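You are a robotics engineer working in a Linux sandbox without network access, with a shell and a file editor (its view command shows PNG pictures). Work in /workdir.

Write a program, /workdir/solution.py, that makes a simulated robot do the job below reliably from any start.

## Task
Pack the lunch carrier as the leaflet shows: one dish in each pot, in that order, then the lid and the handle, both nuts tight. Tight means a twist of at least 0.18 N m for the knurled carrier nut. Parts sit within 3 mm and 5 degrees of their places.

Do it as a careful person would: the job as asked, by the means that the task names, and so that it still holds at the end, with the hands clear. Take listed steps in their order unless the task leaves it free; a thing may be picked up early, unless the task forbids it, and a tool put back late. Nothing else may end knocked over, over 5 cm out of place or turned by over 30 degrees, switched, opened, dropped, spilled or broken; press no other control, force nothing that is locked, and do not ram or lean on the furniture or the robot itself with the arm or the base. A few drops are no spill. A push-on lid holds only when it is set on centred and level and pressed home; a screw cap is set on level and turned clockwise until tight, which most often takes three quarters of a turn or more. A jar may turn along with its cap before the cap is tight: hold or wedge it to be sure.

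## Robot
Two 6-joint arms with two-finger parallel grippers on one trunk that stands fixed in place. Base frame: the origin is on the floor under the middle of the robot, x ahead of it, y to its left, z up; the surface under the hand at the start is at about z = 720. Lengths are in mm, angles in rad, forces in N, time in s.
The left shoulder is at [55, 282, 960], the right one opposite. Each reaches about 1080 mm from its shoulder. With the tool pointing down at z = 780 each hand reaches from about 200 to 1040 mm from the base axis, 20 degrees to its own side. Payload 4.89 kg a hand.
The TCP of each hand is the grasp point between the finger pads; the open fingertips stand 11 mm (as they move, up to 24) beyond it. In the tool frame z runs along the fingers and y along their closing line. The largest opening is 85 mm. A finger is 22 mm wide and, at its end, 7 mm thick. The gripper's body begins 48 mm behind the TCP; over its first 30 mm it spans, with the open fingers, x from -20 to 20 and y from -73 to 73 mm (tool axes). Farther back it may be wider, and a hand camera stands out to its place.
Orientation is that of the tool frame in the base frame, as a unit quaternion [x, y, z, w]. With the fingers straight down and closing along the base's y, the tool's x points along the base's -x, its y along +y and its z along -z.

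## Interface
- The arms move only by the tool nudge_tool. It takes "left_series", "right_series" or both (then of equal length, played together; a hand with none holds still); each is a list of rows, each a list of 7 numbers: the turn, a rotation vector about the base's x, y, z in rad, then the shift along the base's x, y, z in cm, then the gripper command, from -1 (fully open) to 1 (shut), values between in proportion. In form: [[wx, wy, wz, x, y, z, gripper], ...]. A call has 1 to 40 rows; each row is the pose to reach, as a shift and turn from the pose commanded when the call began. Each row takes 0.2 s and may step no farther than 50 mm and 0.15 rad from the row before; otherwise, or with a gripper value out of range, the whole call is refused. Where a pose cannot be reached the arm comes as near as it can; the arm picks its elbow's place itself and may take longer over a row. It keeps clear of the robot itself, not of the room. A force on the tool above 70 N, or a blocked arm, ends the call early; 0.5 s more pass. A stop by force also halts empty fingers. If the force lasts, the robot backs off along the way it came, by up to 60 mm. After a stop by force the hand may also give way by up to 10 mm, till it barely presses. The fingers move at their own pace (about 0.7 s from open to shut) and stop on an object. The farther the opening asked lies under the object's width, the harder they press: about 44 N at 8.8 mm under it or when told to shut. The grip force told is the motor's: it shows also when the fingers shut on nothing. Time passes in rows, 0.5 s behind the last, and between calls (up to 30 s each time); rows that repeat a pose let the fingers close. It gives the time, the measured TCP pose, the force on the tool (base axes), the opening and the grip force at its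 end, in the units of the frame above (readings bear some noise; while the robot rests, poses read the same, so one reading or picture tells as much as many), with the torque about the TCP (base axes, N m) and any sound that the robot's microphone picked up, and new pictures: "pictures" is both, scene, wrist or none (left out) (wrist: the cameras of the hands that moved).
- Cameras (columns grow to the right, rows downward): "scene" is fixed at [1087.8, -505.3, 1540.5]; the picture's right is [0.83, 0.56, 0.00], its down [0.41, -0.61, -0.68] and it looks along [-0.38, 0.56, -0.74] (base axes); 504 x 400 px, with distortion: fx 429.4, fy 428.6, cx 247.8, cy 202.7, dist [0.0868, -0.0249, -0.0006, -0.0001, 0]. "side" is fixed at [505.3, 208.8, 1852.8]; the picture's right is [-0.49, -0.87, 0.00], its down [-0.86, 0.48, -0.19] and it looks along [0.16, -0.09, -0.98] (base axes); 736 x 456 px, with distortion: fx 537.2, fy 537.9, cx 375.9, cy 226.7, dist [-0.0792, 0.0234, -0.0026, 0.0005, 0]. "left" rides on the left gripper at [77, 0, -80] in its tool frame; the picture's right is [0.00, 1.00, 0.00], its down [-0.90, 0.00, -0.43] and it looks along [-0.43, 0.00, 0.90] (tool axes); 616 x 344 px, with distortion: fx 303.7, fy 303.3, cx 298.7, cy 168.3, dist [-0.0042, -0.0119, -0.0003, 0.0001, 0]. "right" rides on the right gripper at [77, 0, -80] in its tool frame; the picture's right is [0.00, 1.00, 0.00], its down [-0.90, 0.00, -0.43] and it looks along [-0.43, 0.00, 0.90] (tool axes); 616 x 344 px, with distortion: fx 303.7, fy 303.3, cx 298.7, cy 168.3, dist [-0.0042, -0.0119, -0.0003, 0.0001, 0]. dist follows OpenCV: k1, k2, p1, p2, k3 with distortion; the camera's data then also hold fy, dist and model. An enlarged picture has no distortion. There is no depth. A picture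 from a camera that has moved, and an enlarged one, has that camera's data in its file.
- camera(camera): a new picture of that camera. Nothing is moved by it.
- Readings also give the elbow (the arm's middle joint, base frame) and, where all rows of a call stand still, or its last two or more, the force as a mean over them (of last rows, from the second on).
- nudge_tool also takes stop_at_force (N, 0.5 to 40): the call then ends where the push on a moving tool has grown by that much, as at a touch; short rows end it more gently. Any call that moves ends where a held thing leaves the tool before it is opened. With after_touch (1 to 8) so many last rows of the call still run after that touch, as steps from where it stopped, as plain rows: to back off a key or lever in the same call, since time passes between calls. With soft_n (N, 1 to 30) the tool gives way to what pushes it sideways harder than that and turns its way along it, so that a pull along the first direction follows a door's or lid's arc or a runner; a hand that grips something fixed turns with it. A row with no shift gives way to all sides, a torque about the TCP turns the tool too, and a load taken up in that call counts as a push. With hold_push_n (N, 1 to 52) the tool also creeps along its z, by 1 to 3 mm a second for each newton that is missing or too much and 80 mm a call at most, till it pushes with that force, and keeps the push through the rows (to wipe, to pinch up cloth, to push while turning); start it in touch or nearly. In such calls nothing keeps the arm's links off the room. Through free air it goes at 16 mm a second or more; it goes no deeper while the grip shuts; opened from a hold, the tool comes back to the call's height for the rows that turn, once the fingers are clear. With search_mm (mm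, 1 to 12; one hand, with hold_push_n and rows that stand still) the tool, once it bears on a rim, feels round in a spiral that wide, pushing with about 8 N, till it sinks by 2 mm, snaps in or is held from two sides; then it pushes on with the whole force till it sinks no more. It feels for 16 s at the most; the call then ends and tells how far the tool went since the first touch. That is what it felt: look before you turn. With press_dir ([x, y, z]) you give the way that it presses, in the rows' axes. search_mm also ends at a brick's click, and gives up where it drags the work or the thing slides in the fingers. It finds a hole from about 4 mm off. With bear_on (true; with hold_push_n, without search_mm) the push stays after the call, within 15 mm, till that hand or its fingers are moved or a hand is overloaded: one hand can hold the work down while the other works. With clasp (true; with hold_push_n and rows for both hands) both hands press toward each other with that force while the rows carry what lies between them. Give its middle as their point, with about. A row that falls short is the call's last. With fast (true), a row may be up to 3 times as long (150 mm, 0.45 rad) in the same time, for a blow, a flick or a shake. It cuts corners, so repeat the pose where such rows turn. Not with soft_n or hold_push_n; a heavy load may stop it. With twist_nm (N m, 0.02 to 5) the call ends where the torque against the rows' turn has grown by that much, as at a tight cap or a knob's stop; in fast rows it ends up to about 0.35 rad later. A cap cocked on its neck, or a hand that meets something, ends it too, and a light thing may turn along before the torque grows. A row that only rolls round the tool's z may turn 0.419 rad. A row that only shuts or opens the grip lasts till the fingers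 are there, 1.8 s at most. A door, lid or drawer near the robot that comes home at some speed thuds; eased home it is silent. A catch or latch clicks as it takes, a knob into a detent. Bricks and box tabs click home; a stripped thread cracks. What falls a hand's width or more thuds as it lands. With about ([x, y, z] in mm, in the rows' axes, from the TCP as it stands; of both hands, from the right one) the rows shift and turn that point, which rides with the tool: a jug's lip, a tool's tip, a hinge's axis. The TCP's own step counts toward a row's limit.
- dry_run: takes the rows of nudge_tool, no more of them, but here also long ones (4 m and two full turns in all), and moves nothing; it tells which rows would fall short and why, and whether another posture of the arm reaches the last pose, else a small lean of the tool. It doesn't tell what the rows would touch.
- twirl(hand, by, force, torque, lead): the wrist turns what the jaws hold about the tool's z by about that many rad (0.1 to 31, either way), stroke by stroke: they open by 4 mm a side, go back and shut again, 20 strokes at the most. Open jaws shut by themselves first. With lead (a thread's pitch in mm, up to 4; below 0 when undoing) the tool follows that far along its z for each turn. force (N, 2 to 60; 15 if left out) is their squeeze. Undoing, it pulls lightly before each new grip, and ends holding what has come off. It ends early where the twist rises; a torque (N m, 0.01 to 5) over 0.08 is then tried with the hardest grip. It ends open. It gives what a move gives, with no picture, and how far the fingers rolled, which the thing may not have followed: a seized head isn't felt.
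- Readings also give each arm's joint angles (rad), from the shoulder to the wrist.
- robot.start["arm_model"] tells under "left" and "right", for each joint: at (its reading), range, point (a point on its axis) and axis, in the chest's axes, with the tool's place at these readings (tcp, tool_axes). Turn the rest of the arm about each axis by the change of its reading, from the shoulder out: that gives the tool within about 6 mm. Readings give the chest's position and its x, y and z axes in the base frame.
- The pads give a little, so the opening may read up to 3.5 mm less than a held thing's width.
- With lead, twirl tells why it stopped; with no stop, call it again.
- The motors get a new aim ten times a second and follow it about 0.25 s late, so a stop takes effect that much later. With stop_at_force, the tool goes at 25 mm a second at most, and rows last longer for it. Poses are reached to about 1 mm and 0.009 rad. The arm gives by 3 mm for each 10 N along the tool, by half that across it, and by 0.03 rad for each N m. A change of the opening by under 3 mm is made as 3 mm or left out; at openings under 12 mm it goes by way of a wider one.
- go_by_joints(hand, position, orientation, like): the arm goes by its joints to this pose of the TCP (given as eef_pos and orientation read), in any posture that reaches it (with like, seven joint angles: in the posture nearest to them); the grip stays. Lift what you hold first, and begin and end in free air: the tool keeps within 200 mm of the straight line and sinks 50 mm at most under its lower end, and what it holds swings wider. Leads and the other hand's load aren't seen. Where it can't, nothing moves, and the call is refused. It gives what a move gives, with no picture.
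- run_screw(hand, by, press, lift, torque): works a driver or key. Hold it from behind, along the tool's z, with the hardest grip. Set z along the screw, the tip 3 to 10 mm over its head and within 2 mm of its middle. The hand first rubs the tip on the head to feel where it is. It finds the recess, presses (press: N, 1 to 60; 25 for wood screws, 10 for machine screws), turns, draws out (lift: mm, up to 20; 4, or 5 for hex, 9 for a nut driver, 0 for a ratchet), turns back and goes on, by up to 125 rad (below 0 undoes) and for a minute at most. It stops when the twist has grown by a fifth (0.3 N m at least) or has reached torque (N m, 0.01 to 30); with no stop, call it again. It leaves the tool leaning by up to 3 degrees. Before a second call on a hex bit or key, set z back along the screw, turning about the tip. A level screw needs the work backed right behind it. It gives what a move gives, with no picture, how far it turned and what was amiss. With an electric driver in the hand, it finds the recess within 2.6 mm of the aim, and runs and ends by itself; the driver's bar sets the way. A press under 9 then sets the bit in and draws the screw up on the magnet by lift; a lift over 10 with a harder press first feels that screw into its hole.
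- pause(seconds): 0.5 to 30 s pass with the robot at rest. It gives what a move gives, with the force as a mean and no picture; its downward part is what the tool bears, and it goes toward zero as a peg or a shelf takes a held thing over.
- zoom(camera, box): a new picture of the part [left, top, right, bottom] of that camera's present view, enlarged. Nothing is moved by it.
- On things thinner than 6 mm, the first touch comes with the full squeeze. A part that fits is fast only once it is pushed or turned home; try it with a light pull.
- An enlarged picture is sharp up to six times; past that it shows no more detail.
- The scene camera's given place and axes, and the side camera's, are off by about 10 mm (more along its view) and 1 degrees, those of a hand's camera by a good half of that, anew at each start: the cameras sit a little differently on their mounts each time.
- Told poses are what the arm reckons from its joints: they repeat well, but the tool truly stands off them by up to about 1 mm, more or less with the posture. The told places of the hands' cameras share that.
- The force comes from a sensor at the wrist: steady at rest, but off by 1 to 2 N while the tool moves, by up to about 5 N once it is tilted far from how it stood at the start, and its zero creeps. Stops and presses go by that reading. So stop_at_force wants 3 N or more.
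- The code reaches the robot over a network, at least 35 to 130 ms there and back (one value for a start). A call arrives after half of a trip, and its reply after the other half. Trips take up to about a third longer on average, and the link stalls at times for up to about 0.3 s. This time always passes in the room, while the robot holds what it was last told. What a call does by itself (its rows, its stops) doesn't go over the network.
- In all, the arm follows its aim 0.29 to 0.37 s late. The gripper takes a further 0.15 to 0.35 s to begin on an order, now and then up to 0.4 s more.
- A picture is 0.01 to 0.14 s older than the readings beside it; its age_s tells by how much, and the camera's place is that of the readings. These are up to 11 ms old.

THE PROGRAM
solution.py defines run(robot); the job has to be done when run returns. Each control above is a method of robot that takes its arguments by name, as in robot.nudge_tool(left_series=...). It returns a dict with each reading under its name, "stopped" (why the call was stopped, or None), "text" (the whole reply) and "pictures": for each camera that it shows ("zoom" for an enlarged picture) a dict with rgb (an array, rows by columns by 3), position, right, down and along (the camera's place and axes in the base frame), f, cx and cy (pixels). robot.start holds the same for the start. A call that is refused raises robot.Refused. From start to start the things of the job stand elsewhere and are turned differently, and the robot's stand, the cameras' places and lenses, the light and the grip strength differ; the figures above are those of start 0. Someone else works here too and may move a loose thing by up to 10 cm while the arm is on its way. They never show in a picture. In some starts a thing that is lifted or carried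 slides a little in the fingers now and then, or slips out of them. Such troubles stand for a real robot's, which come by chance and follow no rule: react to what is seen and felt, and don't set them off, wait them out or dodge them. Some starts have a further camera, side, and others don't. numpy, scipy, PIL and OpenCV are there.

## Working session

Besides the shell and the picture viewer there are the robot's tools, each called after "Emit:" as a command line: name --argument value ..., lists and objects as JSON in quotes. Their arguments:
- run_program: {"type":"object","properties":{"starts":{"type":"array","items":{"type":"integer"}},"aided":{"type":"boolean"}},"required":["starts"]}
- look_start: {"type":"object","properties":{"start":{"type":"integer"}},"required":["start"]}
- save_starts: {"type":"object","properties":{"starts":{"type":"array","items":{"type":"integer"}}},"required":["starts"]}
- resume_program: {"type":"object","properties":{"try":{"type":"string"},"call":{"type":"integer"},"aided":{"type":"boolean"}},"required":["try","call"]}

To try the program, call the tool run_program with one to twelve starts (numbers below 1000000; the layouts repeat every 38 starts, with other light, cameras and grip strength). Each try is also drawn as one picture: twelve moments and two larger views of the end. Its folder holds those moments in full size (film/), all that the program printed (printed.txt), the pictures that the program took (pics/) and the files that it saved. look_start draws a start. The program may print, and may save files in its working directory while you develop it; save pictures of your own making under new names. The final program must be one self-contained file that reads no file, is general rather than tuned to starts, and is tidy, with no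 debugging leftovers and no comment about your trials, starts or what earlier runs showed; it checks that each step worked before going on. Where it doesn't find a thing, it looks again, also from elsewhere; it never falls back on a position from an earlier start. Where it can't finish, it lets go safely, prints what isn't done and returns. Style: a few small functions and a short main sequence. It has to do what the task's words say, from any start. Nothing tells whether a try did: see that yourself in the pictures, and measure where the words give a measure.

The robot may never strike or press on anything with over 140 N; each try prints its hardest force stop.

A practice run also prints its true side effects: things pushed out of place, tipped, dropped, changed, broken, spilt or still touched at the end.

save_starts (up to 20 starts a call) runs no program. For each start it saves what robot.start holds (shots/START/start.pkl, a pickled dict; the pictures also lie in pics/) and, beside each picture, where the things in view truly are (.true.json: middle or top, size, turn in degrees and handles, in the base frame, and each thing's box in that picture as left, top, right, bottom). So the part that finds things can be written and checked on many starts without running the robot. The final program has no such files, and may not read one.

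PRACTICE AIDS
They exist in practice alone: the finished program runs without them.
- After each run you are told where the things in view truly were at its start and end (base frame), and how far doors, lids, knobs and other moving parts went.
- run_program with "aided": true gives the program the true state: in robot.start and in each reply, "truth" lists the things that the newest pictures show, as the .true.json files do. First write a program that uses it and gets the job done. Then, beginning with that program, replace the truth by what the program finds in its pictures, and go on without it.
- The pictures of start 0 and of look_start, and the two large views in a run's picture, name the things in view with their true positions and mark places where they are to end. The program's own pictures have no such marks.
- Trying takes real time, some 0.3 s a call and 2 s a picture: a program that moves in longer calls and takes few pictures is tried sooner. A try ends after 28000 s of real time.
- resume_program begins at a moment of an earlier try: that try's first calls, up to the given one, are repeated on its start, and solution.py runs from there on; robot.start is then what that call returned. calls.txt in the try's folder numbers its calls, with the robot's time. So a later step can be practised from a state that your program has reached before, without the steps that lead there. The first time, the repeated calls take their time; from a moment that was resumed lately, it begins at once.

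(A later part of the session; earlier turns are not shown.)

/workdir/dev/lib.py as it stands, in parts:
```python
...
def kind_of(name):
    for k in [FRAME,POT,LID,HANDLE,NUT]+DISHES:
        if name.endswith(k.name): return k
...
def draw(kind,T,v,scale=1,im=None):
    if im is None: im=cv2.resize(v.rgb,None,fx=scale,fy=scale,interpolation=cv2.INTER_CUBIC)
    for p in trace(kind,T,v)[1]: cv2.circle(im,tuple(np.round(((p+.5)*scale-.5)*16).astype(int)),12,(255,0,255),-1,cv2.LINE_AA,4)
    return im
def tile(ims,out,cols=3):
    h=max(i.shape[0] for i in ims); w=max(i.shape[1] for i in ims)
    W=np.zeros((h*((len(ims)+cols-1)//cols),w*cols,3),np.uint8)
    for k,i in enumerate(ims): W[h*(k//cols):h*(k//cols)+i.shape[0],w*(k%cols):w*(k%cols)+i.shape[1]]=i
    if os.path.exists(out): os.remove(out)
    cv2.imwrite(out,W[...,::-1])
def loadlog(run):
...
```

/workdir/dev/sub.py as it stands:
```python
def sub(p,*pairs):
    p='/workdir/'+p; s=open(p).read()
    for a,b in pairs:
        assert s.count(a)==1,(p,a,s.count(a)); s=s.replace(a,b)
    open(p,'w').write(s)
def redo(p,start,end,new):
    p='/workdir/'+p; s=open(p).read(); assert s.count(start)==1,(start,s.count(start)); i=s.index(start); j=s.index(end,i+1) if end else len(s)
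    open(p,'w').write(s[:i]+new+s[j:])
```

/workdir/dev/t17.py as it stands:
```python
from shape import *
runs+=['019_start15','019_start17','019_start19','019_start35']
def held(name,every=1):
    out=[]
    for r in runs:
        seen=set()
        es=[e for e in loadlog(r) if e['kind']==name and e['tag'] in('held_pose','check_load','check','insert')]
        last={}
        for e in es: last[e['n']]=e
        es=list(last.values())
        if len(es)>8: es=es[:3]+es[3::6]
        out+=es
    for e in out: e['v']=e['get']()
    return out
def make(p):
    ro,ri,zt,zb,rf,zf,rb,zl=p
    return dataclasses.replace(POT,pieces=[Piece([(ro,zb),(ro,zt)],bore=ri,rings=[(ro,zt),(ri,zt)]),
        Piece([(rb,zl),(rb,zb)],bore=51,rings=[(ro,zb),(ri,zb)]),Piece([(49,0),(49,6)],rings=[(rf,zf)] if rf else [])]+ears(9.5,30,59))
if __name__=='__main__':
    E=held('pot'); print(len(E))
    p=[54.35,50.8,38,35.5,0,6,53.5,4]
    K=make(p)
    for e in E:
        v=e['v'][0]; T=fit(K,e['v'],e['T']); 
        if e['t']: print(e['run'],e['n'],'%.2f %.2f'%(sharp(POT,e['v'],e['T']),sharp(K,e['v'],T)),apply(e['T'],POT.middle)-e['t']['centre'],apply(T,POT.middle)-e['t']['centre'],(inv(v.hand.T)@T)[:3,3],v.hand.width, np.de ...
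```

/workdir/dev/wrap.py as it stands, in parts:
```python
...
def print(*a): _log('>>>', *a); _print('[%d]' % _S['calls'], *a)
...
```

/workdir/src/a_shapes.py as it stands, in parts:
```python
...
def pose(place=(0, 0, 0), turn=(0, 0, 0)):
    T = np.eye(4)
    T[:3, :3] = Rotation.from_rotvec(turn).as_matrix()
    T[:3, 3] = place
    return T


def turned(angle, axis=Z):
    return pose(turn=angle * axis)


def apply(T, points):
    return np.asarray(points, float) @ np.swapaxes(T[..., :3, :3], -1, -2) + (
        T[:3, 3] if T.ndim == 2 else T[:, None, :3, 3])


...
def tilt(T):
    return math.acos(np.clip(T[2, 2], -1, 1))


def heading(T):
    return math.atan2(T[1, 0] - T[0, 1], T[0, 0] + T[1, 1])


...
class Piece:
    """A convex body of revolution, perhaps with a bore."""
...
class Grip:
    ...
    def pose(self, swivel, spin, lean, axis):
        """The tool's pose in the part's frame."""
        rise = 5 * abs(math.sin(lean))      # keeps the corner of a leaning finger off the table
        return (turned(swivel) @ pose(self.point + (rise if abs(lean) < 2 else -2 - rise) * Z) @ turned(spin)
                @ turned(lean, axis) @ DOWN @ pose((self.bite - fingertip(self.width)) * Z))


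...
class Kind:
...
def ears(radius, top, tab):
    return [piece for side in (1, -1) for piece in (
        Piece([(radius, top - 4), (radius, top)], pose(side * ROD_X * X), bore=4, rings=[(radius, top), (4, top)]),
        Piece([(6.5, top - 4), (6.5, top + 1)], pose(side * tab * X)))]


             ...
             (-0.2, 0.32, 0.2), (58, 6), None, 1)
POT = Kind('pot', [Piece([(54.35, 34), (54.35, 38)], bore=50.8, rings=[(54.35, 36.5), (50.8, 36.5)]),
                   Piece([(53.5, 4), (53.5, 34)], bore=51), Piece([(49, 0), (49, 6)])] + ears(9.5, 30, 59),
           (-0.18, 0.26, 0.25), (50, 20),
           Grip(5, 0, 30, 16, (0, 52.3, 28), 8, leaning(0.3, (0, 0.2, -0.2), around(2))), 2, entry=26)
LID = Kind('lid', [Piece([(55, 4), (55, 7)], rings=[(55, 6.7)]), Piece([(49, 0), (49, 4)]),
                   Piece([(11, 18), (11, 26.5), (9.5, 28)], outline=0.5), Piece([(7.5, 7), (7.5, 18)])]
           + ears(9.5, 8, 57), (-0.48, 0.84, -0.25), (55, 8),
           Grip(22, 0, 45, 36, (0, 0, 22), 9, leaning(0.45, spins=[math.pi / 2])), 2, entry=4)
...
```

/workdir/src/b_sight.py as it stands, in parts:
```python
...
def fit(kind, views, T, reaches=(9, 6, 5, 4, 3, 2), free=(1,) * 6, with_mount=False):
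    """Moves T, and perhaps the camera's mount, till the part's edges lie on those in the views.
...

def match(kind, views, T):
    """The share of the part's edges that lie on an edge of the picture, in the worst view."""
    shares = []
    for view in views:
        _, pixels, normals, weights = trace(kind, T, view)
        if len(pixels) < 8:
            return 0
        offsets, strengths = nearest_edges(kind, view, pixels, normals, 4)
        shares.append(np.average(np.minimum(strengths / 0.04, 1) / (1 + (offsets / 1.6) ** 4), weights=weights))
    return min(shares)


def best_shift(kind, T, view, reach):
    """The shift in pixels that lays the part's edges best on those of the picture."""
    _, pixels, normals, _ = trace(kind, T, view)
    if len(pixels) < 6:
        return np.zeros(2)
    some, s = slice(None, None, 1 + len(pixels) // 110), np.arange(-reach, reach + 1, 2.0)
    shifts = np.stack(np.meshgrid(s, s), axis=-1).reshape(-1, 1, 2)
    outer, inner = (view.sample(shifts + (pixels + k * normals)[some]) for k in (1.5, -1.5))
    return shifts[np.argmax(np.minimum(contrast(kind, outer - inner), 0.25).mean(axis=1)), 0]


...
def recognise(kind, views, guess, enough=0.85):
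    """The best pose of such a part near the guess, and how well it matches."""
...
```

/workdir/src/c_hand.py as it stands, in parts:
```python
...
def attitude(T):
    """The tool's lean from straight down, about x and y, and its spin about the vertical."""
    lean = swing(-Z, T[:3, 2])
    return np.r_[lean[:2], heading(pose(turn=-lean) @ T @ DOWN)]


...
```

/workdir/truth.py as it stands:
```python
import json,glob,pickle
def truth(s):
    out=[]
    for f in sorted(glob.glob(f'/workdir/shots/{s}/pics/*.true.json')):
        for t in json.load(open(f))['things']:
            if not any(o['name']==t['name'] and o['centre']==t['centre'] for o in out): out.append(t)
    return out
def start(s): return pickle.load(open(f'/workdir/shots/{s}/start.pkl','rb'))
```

View /tmp/a.png

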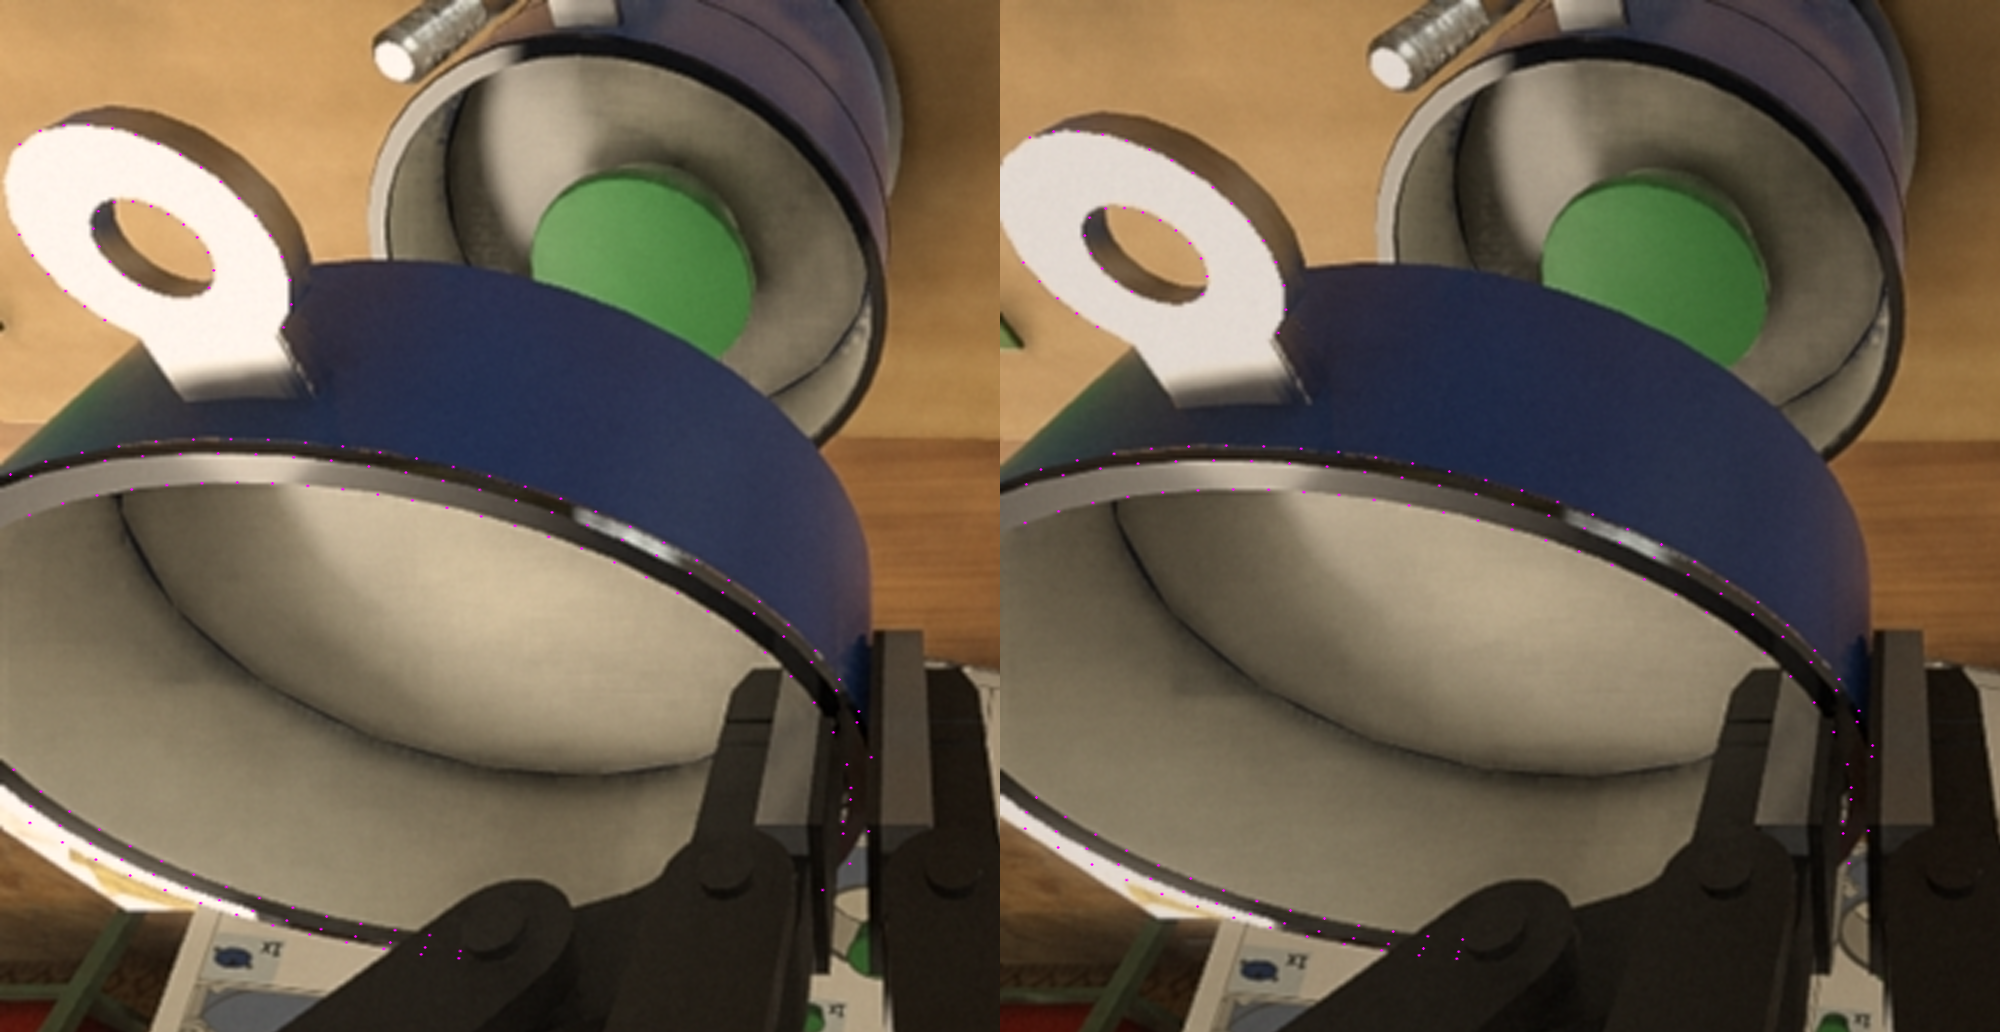

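```bash
cd /workdir; cat dev/sub.py; PYTHONPATH=dev python - <<'E'
from sub import *
sub('src/a_shapes.py',("""POT = Kind('pot', [Piece([(54.35, 34), (54.35, 38)], bore=50.8, rings=[(54.35, 36.5), (50.8, 36.5)]),
                   Piece([(53.5, 4), (53.5, 34)], bore=51), Piece([(49, 0), (49, 6)])] + ears(9.5, 30, 59),""",
"""POT = Kind('pot', [Piece([(54.05, 35.5), (54.05, 37.4)], bore=50.9, rings=[(54.05, 37.4), (50.9, 37.4)]),
                   Piece([(53.5, 4), (53.5, 35.5)], bore=51, rings=[(54.05, 35.5), (50.9, 35.5)]),
                   Piece([(49, 0), (49, 6)])] + ears(9.5, 30, 59),"""))
sub('src/b_sight.py',('def match(kind, views, T):','def match(kind, views, T, slack=1.6):'),('(1 + (offsets / 1.6) ** 4)','(1 + (offsets / slack) ** 4)'),
('def best_shift(','''def polish(kind, views, T, free=(1,) * 6, rounds=30):
    """Shakes a fit loose from neighbouring edges: of many fits from nearby, the sharpest is kept."""
    best, chance = match(kind, views, T, 1), np.random.default_rng(0)
    for step in chance.normal(size=(rounds, 6)) * free * np.repeat([1.2 / kind.radius, 1.2], 3):
        shaken = fit(kind, views, T @ pose(step[3:], step[:3]), (7, 5, 3, 2, 2), free)
        score = match(kind, views, shaken, 1)
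        if score > best:
            best, T = score, shaken
    return T


def best_shift('''))
E
cd dev; cat > t19.py <<'E'
from t17 import *
rng=np.random.default_rng(0)
ear=lambda T,K:apply(T,[[68,0,K.entry],[-68,0,K.entry]]) if K.eared else apply(T,[[0,0,0]])
for name in sys.argv[1:]:
  E=held(name); K=kind_of(name); free=(1,1,K in (POT,LID),1,1,1)
  res={k:[] for k in 'ab'}
  for e in E:
    v=e['v'][0]; H=v.hand.T; out={k:[] for k in 'ab'}; t0=time.time()
    for i in range(4):
        S=e['T']@pose(rng.normal(size=3)*.9,rng.normal(size=3)*.015*free[:3])
        A=fit(K,e['v'],S,free=free); B=polish(K,e['v'],A,free)
        out['a'].append(A); out['b'].append(B)
    line='%s %d lean %.2f '%(e['run'],e['n'],norm(attitude(H)[:2]))
    for k in 'ab':
        P=np.array([ear(T,K) for T in out[k]]); sp=np.sqrt(((P-P.mean(0))[...,:2]**2).sum(-1).mean(0)).max()
        q=np.mean([match(K,e['v'],T,1) for T in out[k]]); err=np.mean([apply(T,K.middle)-e['t']['centre'] for T in out[k]],0)
        res[k].append([sp,q,*err]); line+=' | %.2f q%.2f %s t%.1f'%(sp,q,err.round(1),np.degrees(tilt(out[k][0])))
    print(line,e['t']['tilt'],'%.1fs'%((time.time()-t0)/4))
  for k in 'ab': print(name,k,np.mean(res[k],0),np.std(res[k],0))
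E
(python t19.py pot > /tmp/p.txt &  python t19.py lid handle nut > /tmp/q.txt; wait); tail -22 /tmp/p.txt; cat /tmp/q.txt
```

```text
def sub(p,*pairs):
    p='/workdir/'+p; s=open(p).read()
    for a,b in pairs:
        assert s.count(a)==1,(p,a,s.count(a)); s=s.replace(a,b)
    open(p,'w').write(s)
def redo(p,start,end,new):
    p='/workdir/'+p; s=open(p).read(); assert s.count(start)==1,(start,s.count(start)); i=s.index(start); j=s.index(end,i+1) if end else len(s)
    open(p,'w').write(s[:i]+new+s[j:])
015_start35 119 lean 0.00  | 1.07 q0.64 [ 0.5  0.  -0.2] t1.3 | 0.03 q0.79 [ 0.9  0.3 -0.7] t0.2 0 0.3s
015_start35 195 lean 0.01  | 1.11 q0.65 [ 0.2  1.9 -1.6] t0.5 | 0.12 q0.76 [ 0.2  1.2 -0.9] t0.4 0 0.3s
015_start35 270 lean 0.30  | 0.23 q0.84 [ 0.5  0.  -1. ] t1.8 | 0.01 q0.89 [ 0.4 -0.1 -0.7] t1.8 1 0.3s
015_start35 344 lean 0.31  | 0.54 q0.79 [ 0.3 -0.1  0.2] t7.7 | 0.01 q0.87 [ 0.6  0.2 -0.7] t7.7 8 0.3s
015_start35 352 lean 0.21  | 0.00 q0.87 [ 0.5  0.  -0.5] t3.2 | 0.01 q0.87 [ 0.5  0.  -0.5] t3.2 3 0.3s
019_start15 127 lean 0.01  | 1.77 q0.56 [ 0.7  0.2 -0.3] t2.3 | 0.03 q0.80 [ 0.2  0.6 -0.5] t0.1 0 0.3s
019_start15 203 lean 0.00  | 0.68 q0.78 [ 1.3  0.4 -1.1] t0.1 | 0.05 q0.81 [ 1.3  0.5 -1.1] t0.1 0 0.3s
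019_start15 280 lean 0.21  | 1.34 q0.63 [-0.7 -0.2  1. ] t0.6 | 0.96 q0.77 [-0.5 -0.6  1.1] t0.7 1 0.3s
019_start15 390 lean 0.29  | 1.84 q0.43 [ 0.6 -0.3 -1.1] t1.0 | 0.00 q0.86 [-0.4 -0.3 -0.4] t0.8 1 0.3s
019_start17 119 lean 0.01  | 3.42 q0.68 [ 1.1 -0.3 -0.5] t0.7 | 2.88 q0.79 [ 0.9  0.4 -0.4] t0.5 0 0.3s
019_start17 193 lean 0.00  | 0.85 q0.78 [ 1.1  0.1 -0.6] t0.4 | 0.07 q0.84 [1.  1.2 0.2] t0.5 0 0.3s
019_start17 268 lean 0.10  | 1.03 q0.67 [ 0.6 -0.6  0.7] t0.2 | 0.03 q0.77 [ 0.8 -0.2 -0.2] t0.2 0 0.3s
019_start17 371 lean 0.30  | 3.23 q0.67 [-0.9  1.6  0.6] t0.4 | 2.98 q0.82 [ 0.2  0.1 -0.4] t1.6 2 0.3s
019_start17 407 lean 0.30  | 2.22 q0.63 [-0.3  3.2  1. ] t1.3 | 0.45 q0.83 [ 0.5  1.1 -0.4] t2.2 2 0.3s
019_start17 481 lean 0.26  | 1.23 q0.78 [0.5 0.5 0.3] t1.2 | 0.18 q0.88 [ 0.8  0.1 -0.4] t1.6 2 0.3s
019_start17 554 lean 0.28  | 2.85 q0.56 [0.2 2.2 1.1] t1.1 | 0.44 q0.81 [ 0.3  0.9 -0.6] t1.3 1 0.3s
019_start17 627 lean 0.28  | 0.80 q0.63 [-0.1  2.7  1.5] t1.1 | 0.10 q0.83 [ 0.3  0.5 -0.5] t2.8 3 0.3s
019_start17 698 lean 0.30  | 0.97 q0.63 [-0.4  1.8  1. ] t1.2 | 0.11 q0.82 [0.  0.1 0.2] t1.9 2 0.3s
019_start19 119 lean 0.20  | 2.77 q0.69 [ 0.4 -0.8 -1.5] t0.9 | 0.03 q0.80 [-0.5 -0.4 -0.8] t0.9 1 0.3s
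019_start35 119 lean 0.01  | 1.18 q0.69 [ 0.6 -0.  -0.6] t0.1 | 0.05 q0.79 [ 0.8  0.5 -1. ] t0.0 0 0.3s
pot a [ 1.38  0.66  0.12  0.37 -0.4 ] [0.84 0.09 0.69 0.98 0.98]
pot b [ 0.51  0.81  0.27  0.14 -0.57] [0.96 0.05 0.49 0.53 0.54]
012_start0 424 lean 0.00  | 0.00 q0.90 [ 0.6 -0.  -1.2] t0.5 | 0.01 q0.91 [ 0.6 -0.1 -1.2] t0.6 0 0.2s
015_start2 597 lean 0.20  | 0.13 q0.80 [-0.8 -0.1  0.3] t0.2 | 0.02 q0.82 [-0.8 -0.2  0.3] t0.3 0 0.2s
015_start17 423 lean 0.10  | 0.01 q0.90 [ 0.8 -0.  -1.1] t0.5 | 0.03 q0.91 [ 0.8 -0.1 -1.1] t0.5 0 0.2s
015_start35 427 lean 0.10  | 0.01 q0.79 [ 0.7 -0.1 -0.6] t0.6 | 0.04 q0.79 [ 0.7 -0.2 -0.6] t0.5 0 0.2s
019_start15 465 lean 0.10  | 0.01 q0.89 [ 0.1 -0.4 -0.5] t0.6 | 0.04 q0.89 [ 0.1 -0.4 -0.4] t0.6 0 0.2s
019_start17 839 lean 0.10  | 0.06 q0.88 [ 0.9 -0.2 -1.2] t0.4 | 0.01 q0.89 [ 0.9 -0.3 -1.2] t0.4 0 0.2s
lid a [ 0.04  0.86  0.37 -0.15 -0.7 ] [0.05 0.05 0.6  0.11 0.52]
lid b [ 0.03  0.87  0.41 -0.2  -0.7 ] [0.01 0.05 0.58 0.11 0.53]
012_start0 461 lean 0.00  | 0.01 q0.79 [ 0.3 -0.6 -3.5] t2.3 | 0.02 q0.80 [ 0.3 -0.6 -3.5] t2.3 1 0.2s
015_start2 633 lean 0.20  | 0.22 q0.79 [-1.  -0.1 -1.3] t1.5 | 0.03 q0.84 [-1.1 -0.5 -1.8] t2.6 1 0.2s
015_start17 460 lean 0.45  | 0.25 q0.76 [ 1.9 -1.  -3.2] t2.9 | 0.08 q0.82 [ 1.4 -1.3 -2.7] t2.8 2 0.2s
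015_start35 464 lean 0.10  | 0.03 q0.78 [ 0.3  1.5 -2. ] t1.5 | 0.02 q0.78 [ 0.3  1.5 -2. ] t1.3 0 0.2s
019_start15 502 lean 0.20  | 0.14 q0.80 [ 1.   1.  -2.9] t2.1 | 0.04 q0.86 [ 1.4  0.8 -2.6] t2.0 1 0.2s
019_start17 876 lean 0.46  | 0.11 q0.74 [ 1.4 -0.3 -2.7] t1.9 | 0.07 q0.80 [ 0.9 -0.6 -2.2] t1.2 0 0.2s
handle a [ 0.13  0.78  0.64  0.09 -2.6 ] [0.09 0.02 0.92 0.89 0.75]
handle b [ 0.05  0.82  0.53 -0.11 -2.46] [0.02 0.03 0.85 0.96 0.56]
012_start0 499 lean 0.00  | 0.06 q0.96 [-0.6  2.8  1.3] t1.1 | 0.06 q0.96 [-0.5  2.8  1.2] t1.0 0 0.2s
012_start0 538 lean 0.00  | 0.02 q0.96 [0.5 2.5 0.2] t0.8 | 0.21 q0.96 [0.6 2.7 0.4] t1.1 0 0.2s
012_start0 577 lean 0.01  | 0.04 q0.89 [ 0.7  0.9 -0.4] t0.5 | 0.22 q0.90 [ 0.8  0.8 -0.2] t0.4 0 0.2s
012_start0 614 lean 0.09  | 0.03 q0.94 [-0.1  2.4 -0.2] t0.2 | 0.05 q0.95 [-0.1  2.4 -0.1] t0.2 0 0.2s
015_start2 670 lean 0.10  | 0.13 q0.82 [-1.5 -0.5  1.6] t1.3 | 0.35 q0.84 [-1.3  0.2  1.1] t1.4 0 0.2s
015_start2 676 lean 0.08  | 0.02 q0.94 [-1.4  0.4  0.3] t0.9 | 0.04 q0.94 [-1.4  0.4  0.3] t0.9 2 0.2s
015_start2 682 lean 0.08  | 0.04 q0.92 [-2.  -0.7  0.9] t1.7 | 0.09 q0.92 [-1.9 -0.5  0.7] t1.7 2 0.2s
015_start2 688 lean 0.08  | 0.13 q0.89 [-0.8 -0.2  0.6] t1.4 | 0.09 q0.90 [-0.8 -0.2  0.6] t1.6 2 0.2s
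015_start2 756 lean 0.25  | 0.06 q0.68 [ 0.2  0.7 -0.2] t3.4 | 0.03 q0.69 [ 0.1  0.7 -0.2] t3.7 3 0.2s
015_start2 885 lean 0.20  | 0.05 q0.72 [-0.4 -1.  -1. ] t0.9 | 0.05 q0.73 [-0.4 -1.  -1. ] t0.8 3 0.2s
015_start2 955 lean 0.10  | 0.05 q0.72 [-0.1  0.4 -0.7] t8.4 | 0.37 q0.76 [-0.5  1.3  0.2] t9.0 10 0.2s
015_start17 498 lean 0.45  | 0.01 q0.85 [ 1.5 -0.4 -1.7] t0.3 | 0.07 q0.85 [ 1.5 -0.4 -1.6] t0.3 0 0.2s
015_start17 537 lean 0.45  | 0.04 q0.85 [ 1.5 -0.1 -1.6] t0.2 | 0.10 q0.86 [ 1.3 -0.1 -1.5] t0.7 0 0.2s
015_start17 576 lean 0.45  | 0.34 q0.86 [ 0.9 -0.9 -0.6] t0.6 | 0.07 q0.87 [ 0.5 -0.9 -0.4] t0.7 0 0.1s
015_start17 615 lean 0.45  | 0.03 q0.89 [ 1.7 -0.5 -1.2] t0.4 | 0.09 q0.89 [ 1.8 -0.5 -1.2] t0.4 0 0.2s
015_start17 654 lean 0.45  | 0.02 q0.87 [ 0.9  0.1 -1.3] t0.5 | 0.03 q0.88 [ 1.   0.1 -1.3] t0.7 1 0.2s
015_start17 693 lean 0.30  | 0.13 q0.83 [ 0.7 -0.5 -1.2] t0.8 | 0.63 q0.85 [ 0.6 -0.5 -1.1] t1.0 1 0.2s
015_start17 733 lean 0.30  | 2.71 q0.38 [ -88.1 -162.   208.9] t9.6 | 7.12 q0.48 [ -91.5 -161.8  211.2] t15.2 0 0.2s
019_start15 544 lean 1.00  | 0.71 q0.78 [ 2.9  0.2 -0.1] t4.6 | 0.04 q0.86 [ 0.4 -2.6  0.9] t6.6 3 0.1s
019_start15 582 lean 0.60  | 0.03 q0.89 [-0.6  0.7 -0.9] t0.3 | 0.03 q0.89 [-0.6  0.6 -0.9] t0.3 0 0.2s
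019_start15 588 lean 0.60  | 0.03 q0.87 [ 0.2  0.7 -0.6] t1.9 | 0.08 q0.88 [ 0.2  0.7 -0.6] t1.8 2 0.2s
019_start15 594 lean 0.63  | 0.01 q0.89 [-0.1  0.9 -0.1] t0.2 | 0.05 q0.89 [-0.   0.8 -0.1] t0.1 0 0.2s
019_start15 668 lean 0.59  | 0.33 q0.69 [-0.3  1.  -0.5] t0.7 | 0.09 q0.76 [-0.3  0.7 -0.7] t0.4 1 0.2s
019_start17 948 lean 0.19  | 0.03 q0.89 [ 0.5  0.3 -0.2] t1.2 | 0.08 q0.91 [ 0.5  0.3 -0.3] t0.9 0 0.2s
019_start17 986 lean 0.30  | 0.05 q0.87 [0.1 1.  0.1] t0.5 | 0.04 q0.88 [0.1 1.  0.2] t0.5 1 0.2s
019_start17 993 lean 0.29  | 0.02 q0.90 [ 0.4  0.8 -0.5] t1.1 | 0.10 q0.90 [ 0.4  0.8 -0.5] t1.0 1 0.2s
nut a [ 0.2   0.84 -3.19 -5.81  7.73] [ 0.52  0.12 17.01 31.26 40.24]
nut b [ 0.39  0.85 -3.45 -5.86  7.88] [ 1.35  0.1  17.62 31.21 40.68]
```

```bash
cd /workdir; PYTHONPATH=dev python - <<'E'
from sub import *
redo('src/b_sight.py','def polish(','def best_shift(','''def polish(kind, views, T, free=(1,) * 6, rounds=60):
    """Shakes a fit loose from neighbouring edges: of many fits from nearby, the sharpest is kept."""
    best = match(kind, views, T, 1)
    for size in np.resize([1, 2.5], rounds):
        turn, shift = (size * np.random.normal(size=6) * free).reshape(2, 3)
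        shaken = fit(kind, views, T @ pose(shift, turn / kind.radius), (5 + 2 * size, 5, 3, 2, 2), free)
        score = match(kind, views, shaken, 1)
        if score > best:
            best, T = score, shaken
    return T


''')
E
cd dev; python t19.py pot > /tmp/p.txt; awk -F'|' '{print $1 "|" $3}' /tmp/p.txt
```

```text
012_start0 118 lean 0.00  | 0.01 q0.83 [-0.3  0.2 -0.4] t0.5 0 0.6s
012_start0 194 lean 0.00  | 0.02 q0.87 [-0.2  0.3 -0.8] t0.4 0 0.6s
012_start0 268 lean 0.29  | 0.01 q0.84 [ 0.3  0.4 -1.2] t1.3 1 0.6s
012_start0 342 lean 0.30  | 0.04 q0.84 [-0.3  0.4 -0.6] t1.5 2 0.6s
012_start0 349 lean 0.31  | 0.03 q0.85 [ 0.3  0.6 -1.1] t1.8 2 0.6s
012_start17 189 lean 0.10  | 0.02 q0.76 [-0.  -0.1 -0.3] t0.1 0 0.6s
012_start17 372 lean 0.01  | 0.04 q0.81 [ 0.8 -0.7 -1.2] t0.3 0 0.6s
012_start17 485 lean 0.00  | 0.02 q0.81 [ 0.9 -0.3 -1.3] t0.0 0 0.6s
012_start17 491 lean 0.02  | 0.02 q0.83 [ 0.7 -0.1 -1.4] t1.3 2 0.6s
012_start17 741 lean 0.21  | 0.13 q0.79 [-0.  -0.3  0.2] t0.6 1 0.6s
015_start2 119 lean 0.00  | 0.05 q0.76 [-0.2  0.3 -1. ] t0.1 0 0.6s
015_start2 351 lean 0.00  | 0.08 q0.74 [ 0.2  0.1 -0.3] t0.2 0 0.6s
015_start2 426 lean 0.10  | 0.05 q0.72 [-0.2  1.   0.1] t0.2 0 0.6s
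015_start2 500 lean 0.00  | 0.03 q0.77 [-0.1  0.6 -0.1] t0.2 0 0.6s
015_start17 119 lean 0.01  | 0.96 q0.79 [ 0.5 -0.8 -0.9] t0.3 0 0.6s
015_start17 125 lean 0.01  | 2.57 q0.80 [ 0.4  0.1 -0.7] t0.3 0 0.6s
015_start17 199 lean 0.00  | 0.07 q0.84 [ 0.1 -0.9 -1.5] t0.2 0 0.7s
015_start17 274 lean 0.11  | 0.06 q0.79 [ 0.2 -0.6 -1. ] t0.3 0 0.7s
015_start17 348 lean 0.30  | 0.06 q0.87 [ 0.8 -0.4 -0.9] t3.3 4 0.7s
015_start19 119 lean 0.20  | 0.01 q0.82 [-0.4  0.1 -0.7] t0.5 1 0.7s
015_start35 119 lean 0.00  | 3.14 q0.77 [ 0.8  0.3 -0.5] t0.1 0 0.6s
015_start35 195 lean 0.01  | 0.10 q0.77 [ 0.2  1.2 -0.9] t0.4 0 0.6s
015_start35 270 lean 0.30  | 0.01 q0.89 [ 0.4 -0.  -0.7] t1.9 1 0.6s
015_start35 344 lean 0.31  | 0.00 q0.87 [ 0.6  0.2 -0.7] t7.7 8 0.6s
015_start35 352 lean 0.21  | 0.03 q0.87 [ 0.6  0.  -0.6] t3.2 3 0.6s
019_start15 127 lean 0.01  | 0.03 q0.80 [ 0.2  0.6 -0.5] t0.1 0 0.6s
019_start15 203 lean 0.00  | 0.03 q0.81 [ 1.3  0.5 -1.1] t0.1 0 0.6s
019_start15 280 lean 0.21  | 2.54 q0.81 [-0.3 -0.4 -0.2] t0.6 1 0.7s
019_start15 390 lean 0.29  | 3.21 q0.84 [-0.4 -0.3 -0.4] t0.8 1 0.7s
019_start17 119 lean 0.01  | 2.68 q0.79 [ 0.9  0.2 -0.6] t0.6 0 0.7s
019_start17 193 lean 0.00  | 0.07 q0.84 [1.  1.1 0.1] t0.5 0 0.7s
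019_start17 268 lean 0.10  | 0.06 q0.77 [ 0.8 -0.2 -0.3] t0.2 0 0.7s
019_start17 371 lean 0.30  | 3.65 q0.83 [ 0.1  0.3 -0.3] t1.5 2 0.6s
019_start17 407 lean 0.30  | 0.09 q0.84 [ 0.6  1.  -0.5] t2.2 2 0.6s
019_start17 481 lean 0.26  | 0.02 q0.88 [ 0.8  0.2 -0.3] t1.6 2 0.6s
019_start17 554 lean 0.28  | 0.01 q0.87 [ 0.3  0.7 -0.5] t1.3 1 0.6s
019_start17 627 lean 0.28  | 3.68 q0.76 [ 0.1 -0.3 -0.4] t2.6 3 0.6s
019_start17 698 lean 0.30  | 0.18 q0.82 [0.  0.1 0.2] t1.8 2 0.6s
019_start19 119 lean 0.20  | 3.40 q0.77 [-0.4 -0.4 -0.8] t0.9 1 0.6s
019_start35 119 lean 0.01  | 0.13 q0.79 [ 0.8  0.4 -1. ] t0.1 0 0.6s
pot a [ 1.38  0.66  0.12  0.37 -0.4 ] [0.84 0.09 0.69 0.98 0.98]|
pot b [ 0.68  0.81  0.29  0.13 -0.63] [1.24 0.04 0.45 0.5  0.42]|
```

```bash
cd /workdir/dev; cat > t20.py <<'E'
from t17 import *
E=[e for e in held('pot') if (e['run'],e['n']) in (('019_start17',119),('015_start35',119),('019_start15',390),('019_start19',119))]
K=POT
rng=np.random.default_rng(0); ims=[]
for e in E:
    v=e['v'][0]; H=v.hand.T; R=[]
    for i in range(10):
        S=e['T']@pose(rng.normal(size=3)*.9,rng.normal(size=3)*.015)
        A=polish(K,e['v'],fit(K,e['v'],S)); R.append((match(K,e['v'],A,1),A))
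    print(e['n'],e['t']['yaw'],[('%.2f %.1f'%(q,np.degrees(heading(A)))) for q,A in R])
    ims.append(draw(K,min(R,key=lambda r:r[0])[1],v,1.5))
tile(ims,'/tmp/a.png',2)
E
time python t20.py
```

```text
119 -89.0 ['0.79 91.4', '0.79 91.4', '0.79 91.4', '0.79 91.4', '0.79 91.4', '0.79 91.4', '0.79 91.4', '0.79 91.4', '0.79 91.4', '0.79 91.4']
390 -93.0 ['0.86 87.4', '0.74 87.8', '0.86 87.4', '0.86 87.4', '0.86 87.4', '0.86 87.4', '0.86 87.4', '0.74 80.9', '0.86 87.4', '0.85 87.4']
119 178.0 ['0.82 -2.1', '0.82 -2.0', '0.83 -2.0', '0.82 -2.1', '0.82 -2.1', '0.82 -2.1', '0.82 -2.1', '0.82 -2.1', '0.82 -2.1', '0.82 -2.1']
119 -89.0 ['0.80 91.2', '0.80 91.1', '0.81 91.2', '0.80 91.2', '0.80 91.1', '0.80 91.1', '0.80 91.2', '0.80 91.1', '0.80 91.1', '0.80 91.2']
real	0m28.565s
user	0m27.350s
sys	0m0.669s
```

```bash
cd /workdir; PYTHONPATH=dev python - <<'E'
from sub import *
redo('src/b_sight.py','def polish(','def best_shift(','''def polish(kind, views, first, free=(1,) * 6):
    """Shakes a fit loose from neighbouring edges: of many fits from nearby, the sharpest is kept."""
    T, best = first, match(kind, views, first, 1)
    for size in (1, 2.5) * 30:
        turn, shift = (size * np.random.normal(size=6) * free).reshape(2, 3)
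        start = T @ turned(heading(inv(T) @ first)) @ pose(shift, turn / kind.radius)
        shaken = fit(kind, views, start, (5 + 2 * size, 5, 3, 2, 2), free)
        score = match(kind, views, shaken, 1)
        if score > best:
            best, T = score, shaken
    return T


''')
E
cd dev; (python t19.py pot > /tmp/p.txt &  python t19.py lid handle nut > /tmp/q.txt; wait);  awk -F'|' '{print $3}' /tmp/p.txt | awk '{printf "%s %s; ", $1,$2}'; tail -2 /tmp/p.txt; grep " [ab] " /tmp/q.txt
```

```text
0.01 q0.83; 0.03 q0.87; 0.18 q0.82; 0.06 q0.84; 0.03 q0.85; 0.02 q0.76; 0.03 q0.81; 0.02 q0.81; 0.01 q0.83; 0.13 q0.79; 0.07 q0.76; 0.08 q0.74; 0.09 q0.72; 0.03 q0.76; 1.92 q0.72; 1.13 q0.70; 0.17 q0.84; 0.14 q0.77; 0.13 q0.87; 0.01 q0.82; 0.04 q0.79; 0.05 q0.76; 0.02 q0.89; 0.02 q0.87; 0.01 q0.87; 0.03 q0.80; 0.04 q0.81; 0.05 q0.84; 0.02 q0.86; 0.17 q0.82; 0.53 q0.84; 0.03 q0.77; 0.68 q0.85; 0.21 q0.85; 0.13 q0.88; 0.37 q0.86; 0.05 q0.83; 0.09 q0.82; 0.04 q0.80; 0.09 q0.79;  ;  ; pot a [ 1.38  0.66  0.12  0.37 -0.4 ] [0.84 0.09 0.69 0.98 0.98]
pot b [ 0.17  0.81  0.29  0.14 -0.64] [0.35 0.05 0.46 0.51 0.41]
lid a [ 0.04  0.86  0.37 -0.15 -0.7 ] [0.05 0.05 0.6  0.11 0.52]
lid b [ 0.03  0.87  0.41 -0.2  -0.7 ] [0.01 0.04 0.58 0.12 0.53]
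handle a [ 0.13  0.78  0.64  0.09 -2.6 ] [0.09 0.02 0.92 0.89 0.75]
handle b [ 0.05  0.82  0.53 -0.1  -2.45] [0.04 0.02 0.86 0.95 0.57]
nut a [ 0.2   0.84 -3.19 -5.81  7.73] [ 0.52  0.12 17.01 31.26 40.24]
nut b [ 0.41  0.86 -3.72 -5.89  7.98] [ 1.41  0.1  18.91 31.36 41.13]
```

```bash
cd /workdir/dev; cat > t21.py <<'E'
from lib import *
R=[]
for run in ['019_start15','019_start17','019_start19','019_start35','015_start2','015_start35']:
    es=[e for e in loadlog(run) if e['kind']=='pot' and e['tag']=='rec' and e['score']>.6 and e['t']]
    es=es[:4]+es[4::4]
    rows=[]
    for e in es:
        v=e['get'](); T,q=recognise(POT,v,e['T0']); P=polish(POT,v,T,(0,0,1,1,1,1)) if tilt(T)<1e-3 else T
        f=lambda T:[*(apply(T,POT.middle)-e['t']['centre']),(math.degrees(heading(T))-e['t']['yaw']+90)%180-90,math.degrees(tilt(T))-e['t']['tilt']]
        rows.append([e['score'],q,*f(e['T']),*f(T),*f(P)])
    rows=np.array(rows); print(run,len(rows)); print(rows.mean(0)); print(rows.std(0)); print(rows[:,:2].min(0),abs(rows[:,2:]).max(0))
E
time python t21.py
```

```text
019_start15 12
[ 0.91  0.88  0.63  0.04 -0.4  -0.39  0.    0.59  0.02 -0.46 -0.38  0.    0.63  0.04 -0.38 -0.35  0.  ]
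[0.05 0.05 0.33 0.31 0.54 0.15 0.   0.34 0.31 0.5  0.14 0.   0.33 0.3  0.59 0.12 0.  ]
[0.8  0.76] [1.06 0.56 0.92 0.71 0.   1.11 0.6  1.02 0.66 0.   1.15 0.59 0.98 0.52 0.  ]
019_start17 18
[ 0.91  0.88  0.56 -0.08 -1.09  0.1   0.    0.47 -0.09 -1.07  0.1   0.    0.51 -0.08 -1.06  0.09  0.  ]
[0.04 0.03 0.34 0.26 0.39 0.37 0.   0.32 0.25 0.38 0.37 0.   0.33 0.26 0.39 0.38 0.  ]
[0.8  0.82] [1.07 0.57 2.12 0.66 0.   1.02 0.51 2.02 0.68 0.   1.09 0.52 2.05 0.67 0.  ]
019_start19 8
[ 0.95  0.91 -0.41  0.51 -1.83  0.28  0.   -0.51  0.51 -1.78  0.28  0.   -0.47  0.51 -1.77  0.28  0.  ]
[0.02 0.02 0.28 0.24 0.17 0.19 0.   0.26 0.23 0.22 0.18 0.   0.26 0.23 0.24 0.18 0.  ]
[0.92 0.86] [1.   0.93 2.2  0.46 0.   1.09 0.92 2.25 0.46 0.   1.09 0.92 2.25 0.46 0.  ]
019_start35 6
[ 0.96  0.92  0.45  0.57 -0.73  0.12  0.    0.34  0.54 -0.79  0.12  0.    0.3   0.55 -0.78  0.13  0.  ]
[0.03 0.04 0.28 0.31 0.4  0.31 0.   0.29 0.29 0.4  0.31 0.   0.31 0.3  0.4  0.32 0.  ]
[0.91 0.86] [0.8  1.07 1.36 0.46 0.   0.7  0.96 1.47 0.47 0.   0.7  1.01 1.48 0.52 0.  ]
015_start2 14
[ 0.95  0.9  -0.73  0.54 -0.01  0.01  0.   -0.86  0.54 -0.01  0.01  0.   -0.85  0.52  0.03  0.01  0.  ]
[0.01 0.03 0.22 0.48 0.71 0.14 0.   0.24 0.42 0.67 0.14 0.   0.22 0.41 0.62 0.14 0.  ]
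[0.91 0.86] [1.   1.22 0.98 0.28 0.   1.19 1.17 0.95 0.28 0.   1.06 1.15 0.88 0.3  0.  ]
015_start35 10
[ 0.95  0.9   0.54  0.56 -0.71  0.12  0.    0.45  0.55 -0.73  0.12  0.    0.43  0.55 -0.72  0.12  0.  ]
[0.02 0.03 0.28 0.33 0.28 0.32 0.   0.29 0.32 0.31 0.32 0.   0.34 0.33 0.33 0.34 0.  ]
[0.93 0.86] [1.03 1.25 1.08 0.44 0.   0.95 1.12 1.1  0.44 0.   0.97 1.08 1.07 0.48 0.  ]
real	3m20.900s
user	3m19.969s
sys	0m0.333s
```

```bash
cd /workdir; cat runs/018_start19/printed.txt | cut -c1-220; cat runs/016_start35/printed.txt | cut -c1-260; sed -n 150,158p runs/019_start35/calls.txt | cut -c1-300; grep -h "load \['corn\|load \['pork\|load \['sauce\|load \['flan" runs/019_*/log.txt | cut -c1-100; ls runs/019_start35 runs/019_start35/pics | head -30
```

```text
[0] left [-0.32 -0.32 -0.79]
[20] corn cake 72.0>72.0: 0.1 0.0 | 59.0>59.1: 0.2 0.0 | 56.0>56.1: 0.3 0.3 | 53.0>51.6: 1.3 1.2 | 50.0>49.2: 2.0 1.8
[32] corn cake 72.0>72.0: 0.0 0.1 | 59.0>58.8: 0.0 0.0 | 56.0>56.1: 0.1 0.0 | 53.0>51.3: 1.1 1.3 | 50.0>48.9: 1.8 2.0
[38] corn cake 72.0>71.7: 0.0 0.0 | 50.5>50.7: 1.3 0.9
[50] corn cake 72.0>71.7: 0.1 0.0 | 59.0>58.8: 0.1 0.1 | 56.0>56.1: 0.1 0.1 | 53.0>52.8: 0.3 0.1 | 50.0>48.3: 1.7 2.0
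[56] corn cake 72.0>71.1: 0.1 0.0 | 50.5>49.5: 1.2 1.0
[68] corn cake 72.0>71.1: 0.1 0.0 | 59.0>58.5: 0.1 0.1 | 56.0>55.2: 0.0 0.1 | 53.0>52.8: 0.6 0.5 | 50.0>48.0: 2.3 2.0
[69] 1.5 48.0
[71] 2.0 48.0
[81] END 348 s
[17] corn cake 59.0>59.2: 0.0 0.0 | 56.0>55.2: 0.2 0.3 | 53.0>52.8: 1.2 1.1 | 50.0>49.5: 2.8 2.4
[27] corn cake 62.0>61.2: 0.0 0.0 | 57.5>57.2: 0.1 0.0 | 54.5>54.8: 1.5 0.8 | 51.5>51.2: 1.7 1.3 | 48.5>48.5: 4.2 3.4
[37] corn cake 62.0>62.0: 0.0 0.1 | 56.0>56.0: 0.1 0.1 | 53.0>51.2: 2.0 1.6 | 50.0>50.5: 10.8 1.9 | 47.0>46.8: 3.3 3.3
[53] corn cake 62.0>61.2: 0.1 0.0 | 56.0>55.2: 0.2 0.0 | 53.0>52.8: 0.9 1.2 | 50.0>49.2: 1.7 1.7 | 47.0>47.2: 3.7 3.3 | 50.0>50.5: 1.0 1.0 | 53.0>53.5: 0.5 0.2 | 56.0>56.5: 0.0 0.1
[78] pork patty 57.0>56.5: 0.0 0.1 | 54.0>53.5: 0.9 0.6 | 51.0>51.2: 3.7 3.9 | 48.0>49.5: 8.2 8.2
[88] pork patty 60.0>60.0: 0.0 0.1 | 55.5>54.8: 0.1 0.1 | 52.5>52.5: 1.4 0.8 | 49.5>50.5: 5.7 5.7 | 46.5>48.5: 6.8 7.1
[98] pork patty 60.0>59.5: 0.1 0.1 | 54.0>53.5: 0.1 0.1 | 51.0>50.8: 1.0 1.3 | 48.0>48.8: 5.1 5.7 | 45.0>47.2: 7.4 8.1
[114] pork patty 60.0>59.2: 0.0 0.1 | 54.0>53.2: 0.0 0.0 | 51.0>50.8: 0.5 0.9 | 48.0>48.0: 1.2 0.4 | 45.0>46.0: 4.5 4.2 | 48.0>48.5: 0.1 0.0 | 51.0>51.2: 0.1 0.1 | 54.0>54.5: 0.0 0.0
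[139] sauce tub 52.0>51.2: 0.0 0.0 | 49.0>48.5: 0.5 0.4 | 46.0>47.5: 5.6 6.1 | 43.0>46.8: 17.1 17.5
[147] sauce tub 55.0>54.5: 0.0 0.0 | 50.5>50.5: 0.0 0.0 | 47.5>48.0: 0.4 2.4 | 44.5>47.2: 12.7 12.6
[155] sauce tub 55.0>55.2: 0.1 0.0 | 49.0>49.2: 0.1 0.1 | 46.0>47.5: 7.6 7.9 | 43.0>46.8: 14.9 15.5
[168] sauce tub 55.0>54.8: 0.2 0.1 | 49.0>48.8: 0.0 0.1 | 46.0>47.5: 6.7 6.8 | 43.0>46.8: 14.5 14.3 | 43.0>46.8: 14.3 14.7 | 46.0>48.0: 5.6 5.6 | 49.0>48.0: 5.1 4.7
[193] flan 57.0>57.2: 0.1 0.1 | 54.0>54.5: 0.2 0.7 | 51.0>50.5: 2.4 0.8 | 48.0>48.0: 2.0 1.8
[203] flan 60.0>59.5: 0.0 0.1 | 55.5>55.5: 0.6 0.9 | 52.5>52.8: 0.1 0.3 | 49.5>48.8: 2.1 1.7 | 46.5>46.8: 2.6 3.2
[213] flan 60.0>60.0: 0.0 0.0 | 54.0>54.0: 0.3 0.8 | 51.0>50.0: 3.2 1.3 | 48.0>48.0: 2.4 2.0 | 45.0>46.0: 3.4 3.1
[229] flan 60.0>59.2: 0.1 0.0 | 54.0>53.5: 0.7 0.9 | 51.0>51.2: 1.4 1.2 | 48.0>48.0: 2.5 2.1 | 45.0>46.0: 3.6 3.9 | 48.0>48.5: 3.0 1.9 | 51.0>50.5: 10.5 0.1 | 54.0>53.5: 0.1 0.1
[238] END 555 s
150 224.3 s zoom
151 225.4 s nudge_tool
152 228.5 s nudge_tool
153 231.1 s nudge_tool
154 233.0 s nudge_tool
155 234.7 s nudge_tool
156 236.5 s nudge_tool
157 239.0 s nudge_tool
158 240.5 s nudge_tool
[ 166   250 p63]    load ['corn cake 0.87', 'frame 0.92'] w 48.3 2.8 d [-0.95  0.24 -0.89] [-0.  0. 
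[ 242   370 p83]    load ['pork patty 0.97', 'frame 0.88'] w 49.6 5.9 d [-0.46 -0.82 -0.44] [-0.  0.
[ 318   490 p103]    load ['sauce tub 0.94', 'frame 0.92'] w 48.0 2.9 d [ 0.04 -0.59  0.03] [-0.  0.
[ 353   542 p113]    load ['sauce tub 0.97', 'frame 0.90'] w 48.0 2.6 d [-0.49  0.08 -0.5 ] [-0.  0.
[ 428   656 p133]    load ['flan 0.64', 'frame 0.92'] w 47.7 2.1 d [ 0.37 -2.2   0.38] [0. 0. 0.] fr
[ 157   243 p59]    load ['corn cake 0.92', 'frame 0.86'] w 47.9 3.2 d [-1.74 -0.42 -1.4 ] [ 0.  0. 
[ 231   356 p79]    load ['pork patty 0.98', 'frame 0.89'] w 50.8 3.8 d [-0.01 -1.1  -0.08] [0. 0. 0
[ 335   521 p108]    load ['sauce tub 0.98', 'frame 0.87'] w 47.9 3.8 d [ 0.15 -0.16  0.13] [ 0. -0.
[ 802  1252 p208]    load ['flan 0.89', 'frame 0.87'] w 46.8 3.0 d [0.84 0.15 0.78] [-0. -0.  0.] fr
[ 159   240 p59]    load ['corn cake 0.62', 'frame 0.89'] w 44.8 1.8 d [0.19 0.12 0.2 ] [ 0. -0. -0.
runs/019_start35:
calls.txt
film
film.png
log.pkl
log.txt
pics
printed.txt
solution.py

runs/019_start35/pics:
000_left.json
000_left.png
000_right.json
000_right.png
000_scene.json
000_scene.png
000_side.json
000_side.png
003_zoom.json
003_zoom.png
006_zoom.json
006_zoom.png
009_zoom.json
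009_zoom.png
012_zoom.json
012_zoom.png
014_zoom.json
014_zoom.png
019_zoom.json
```

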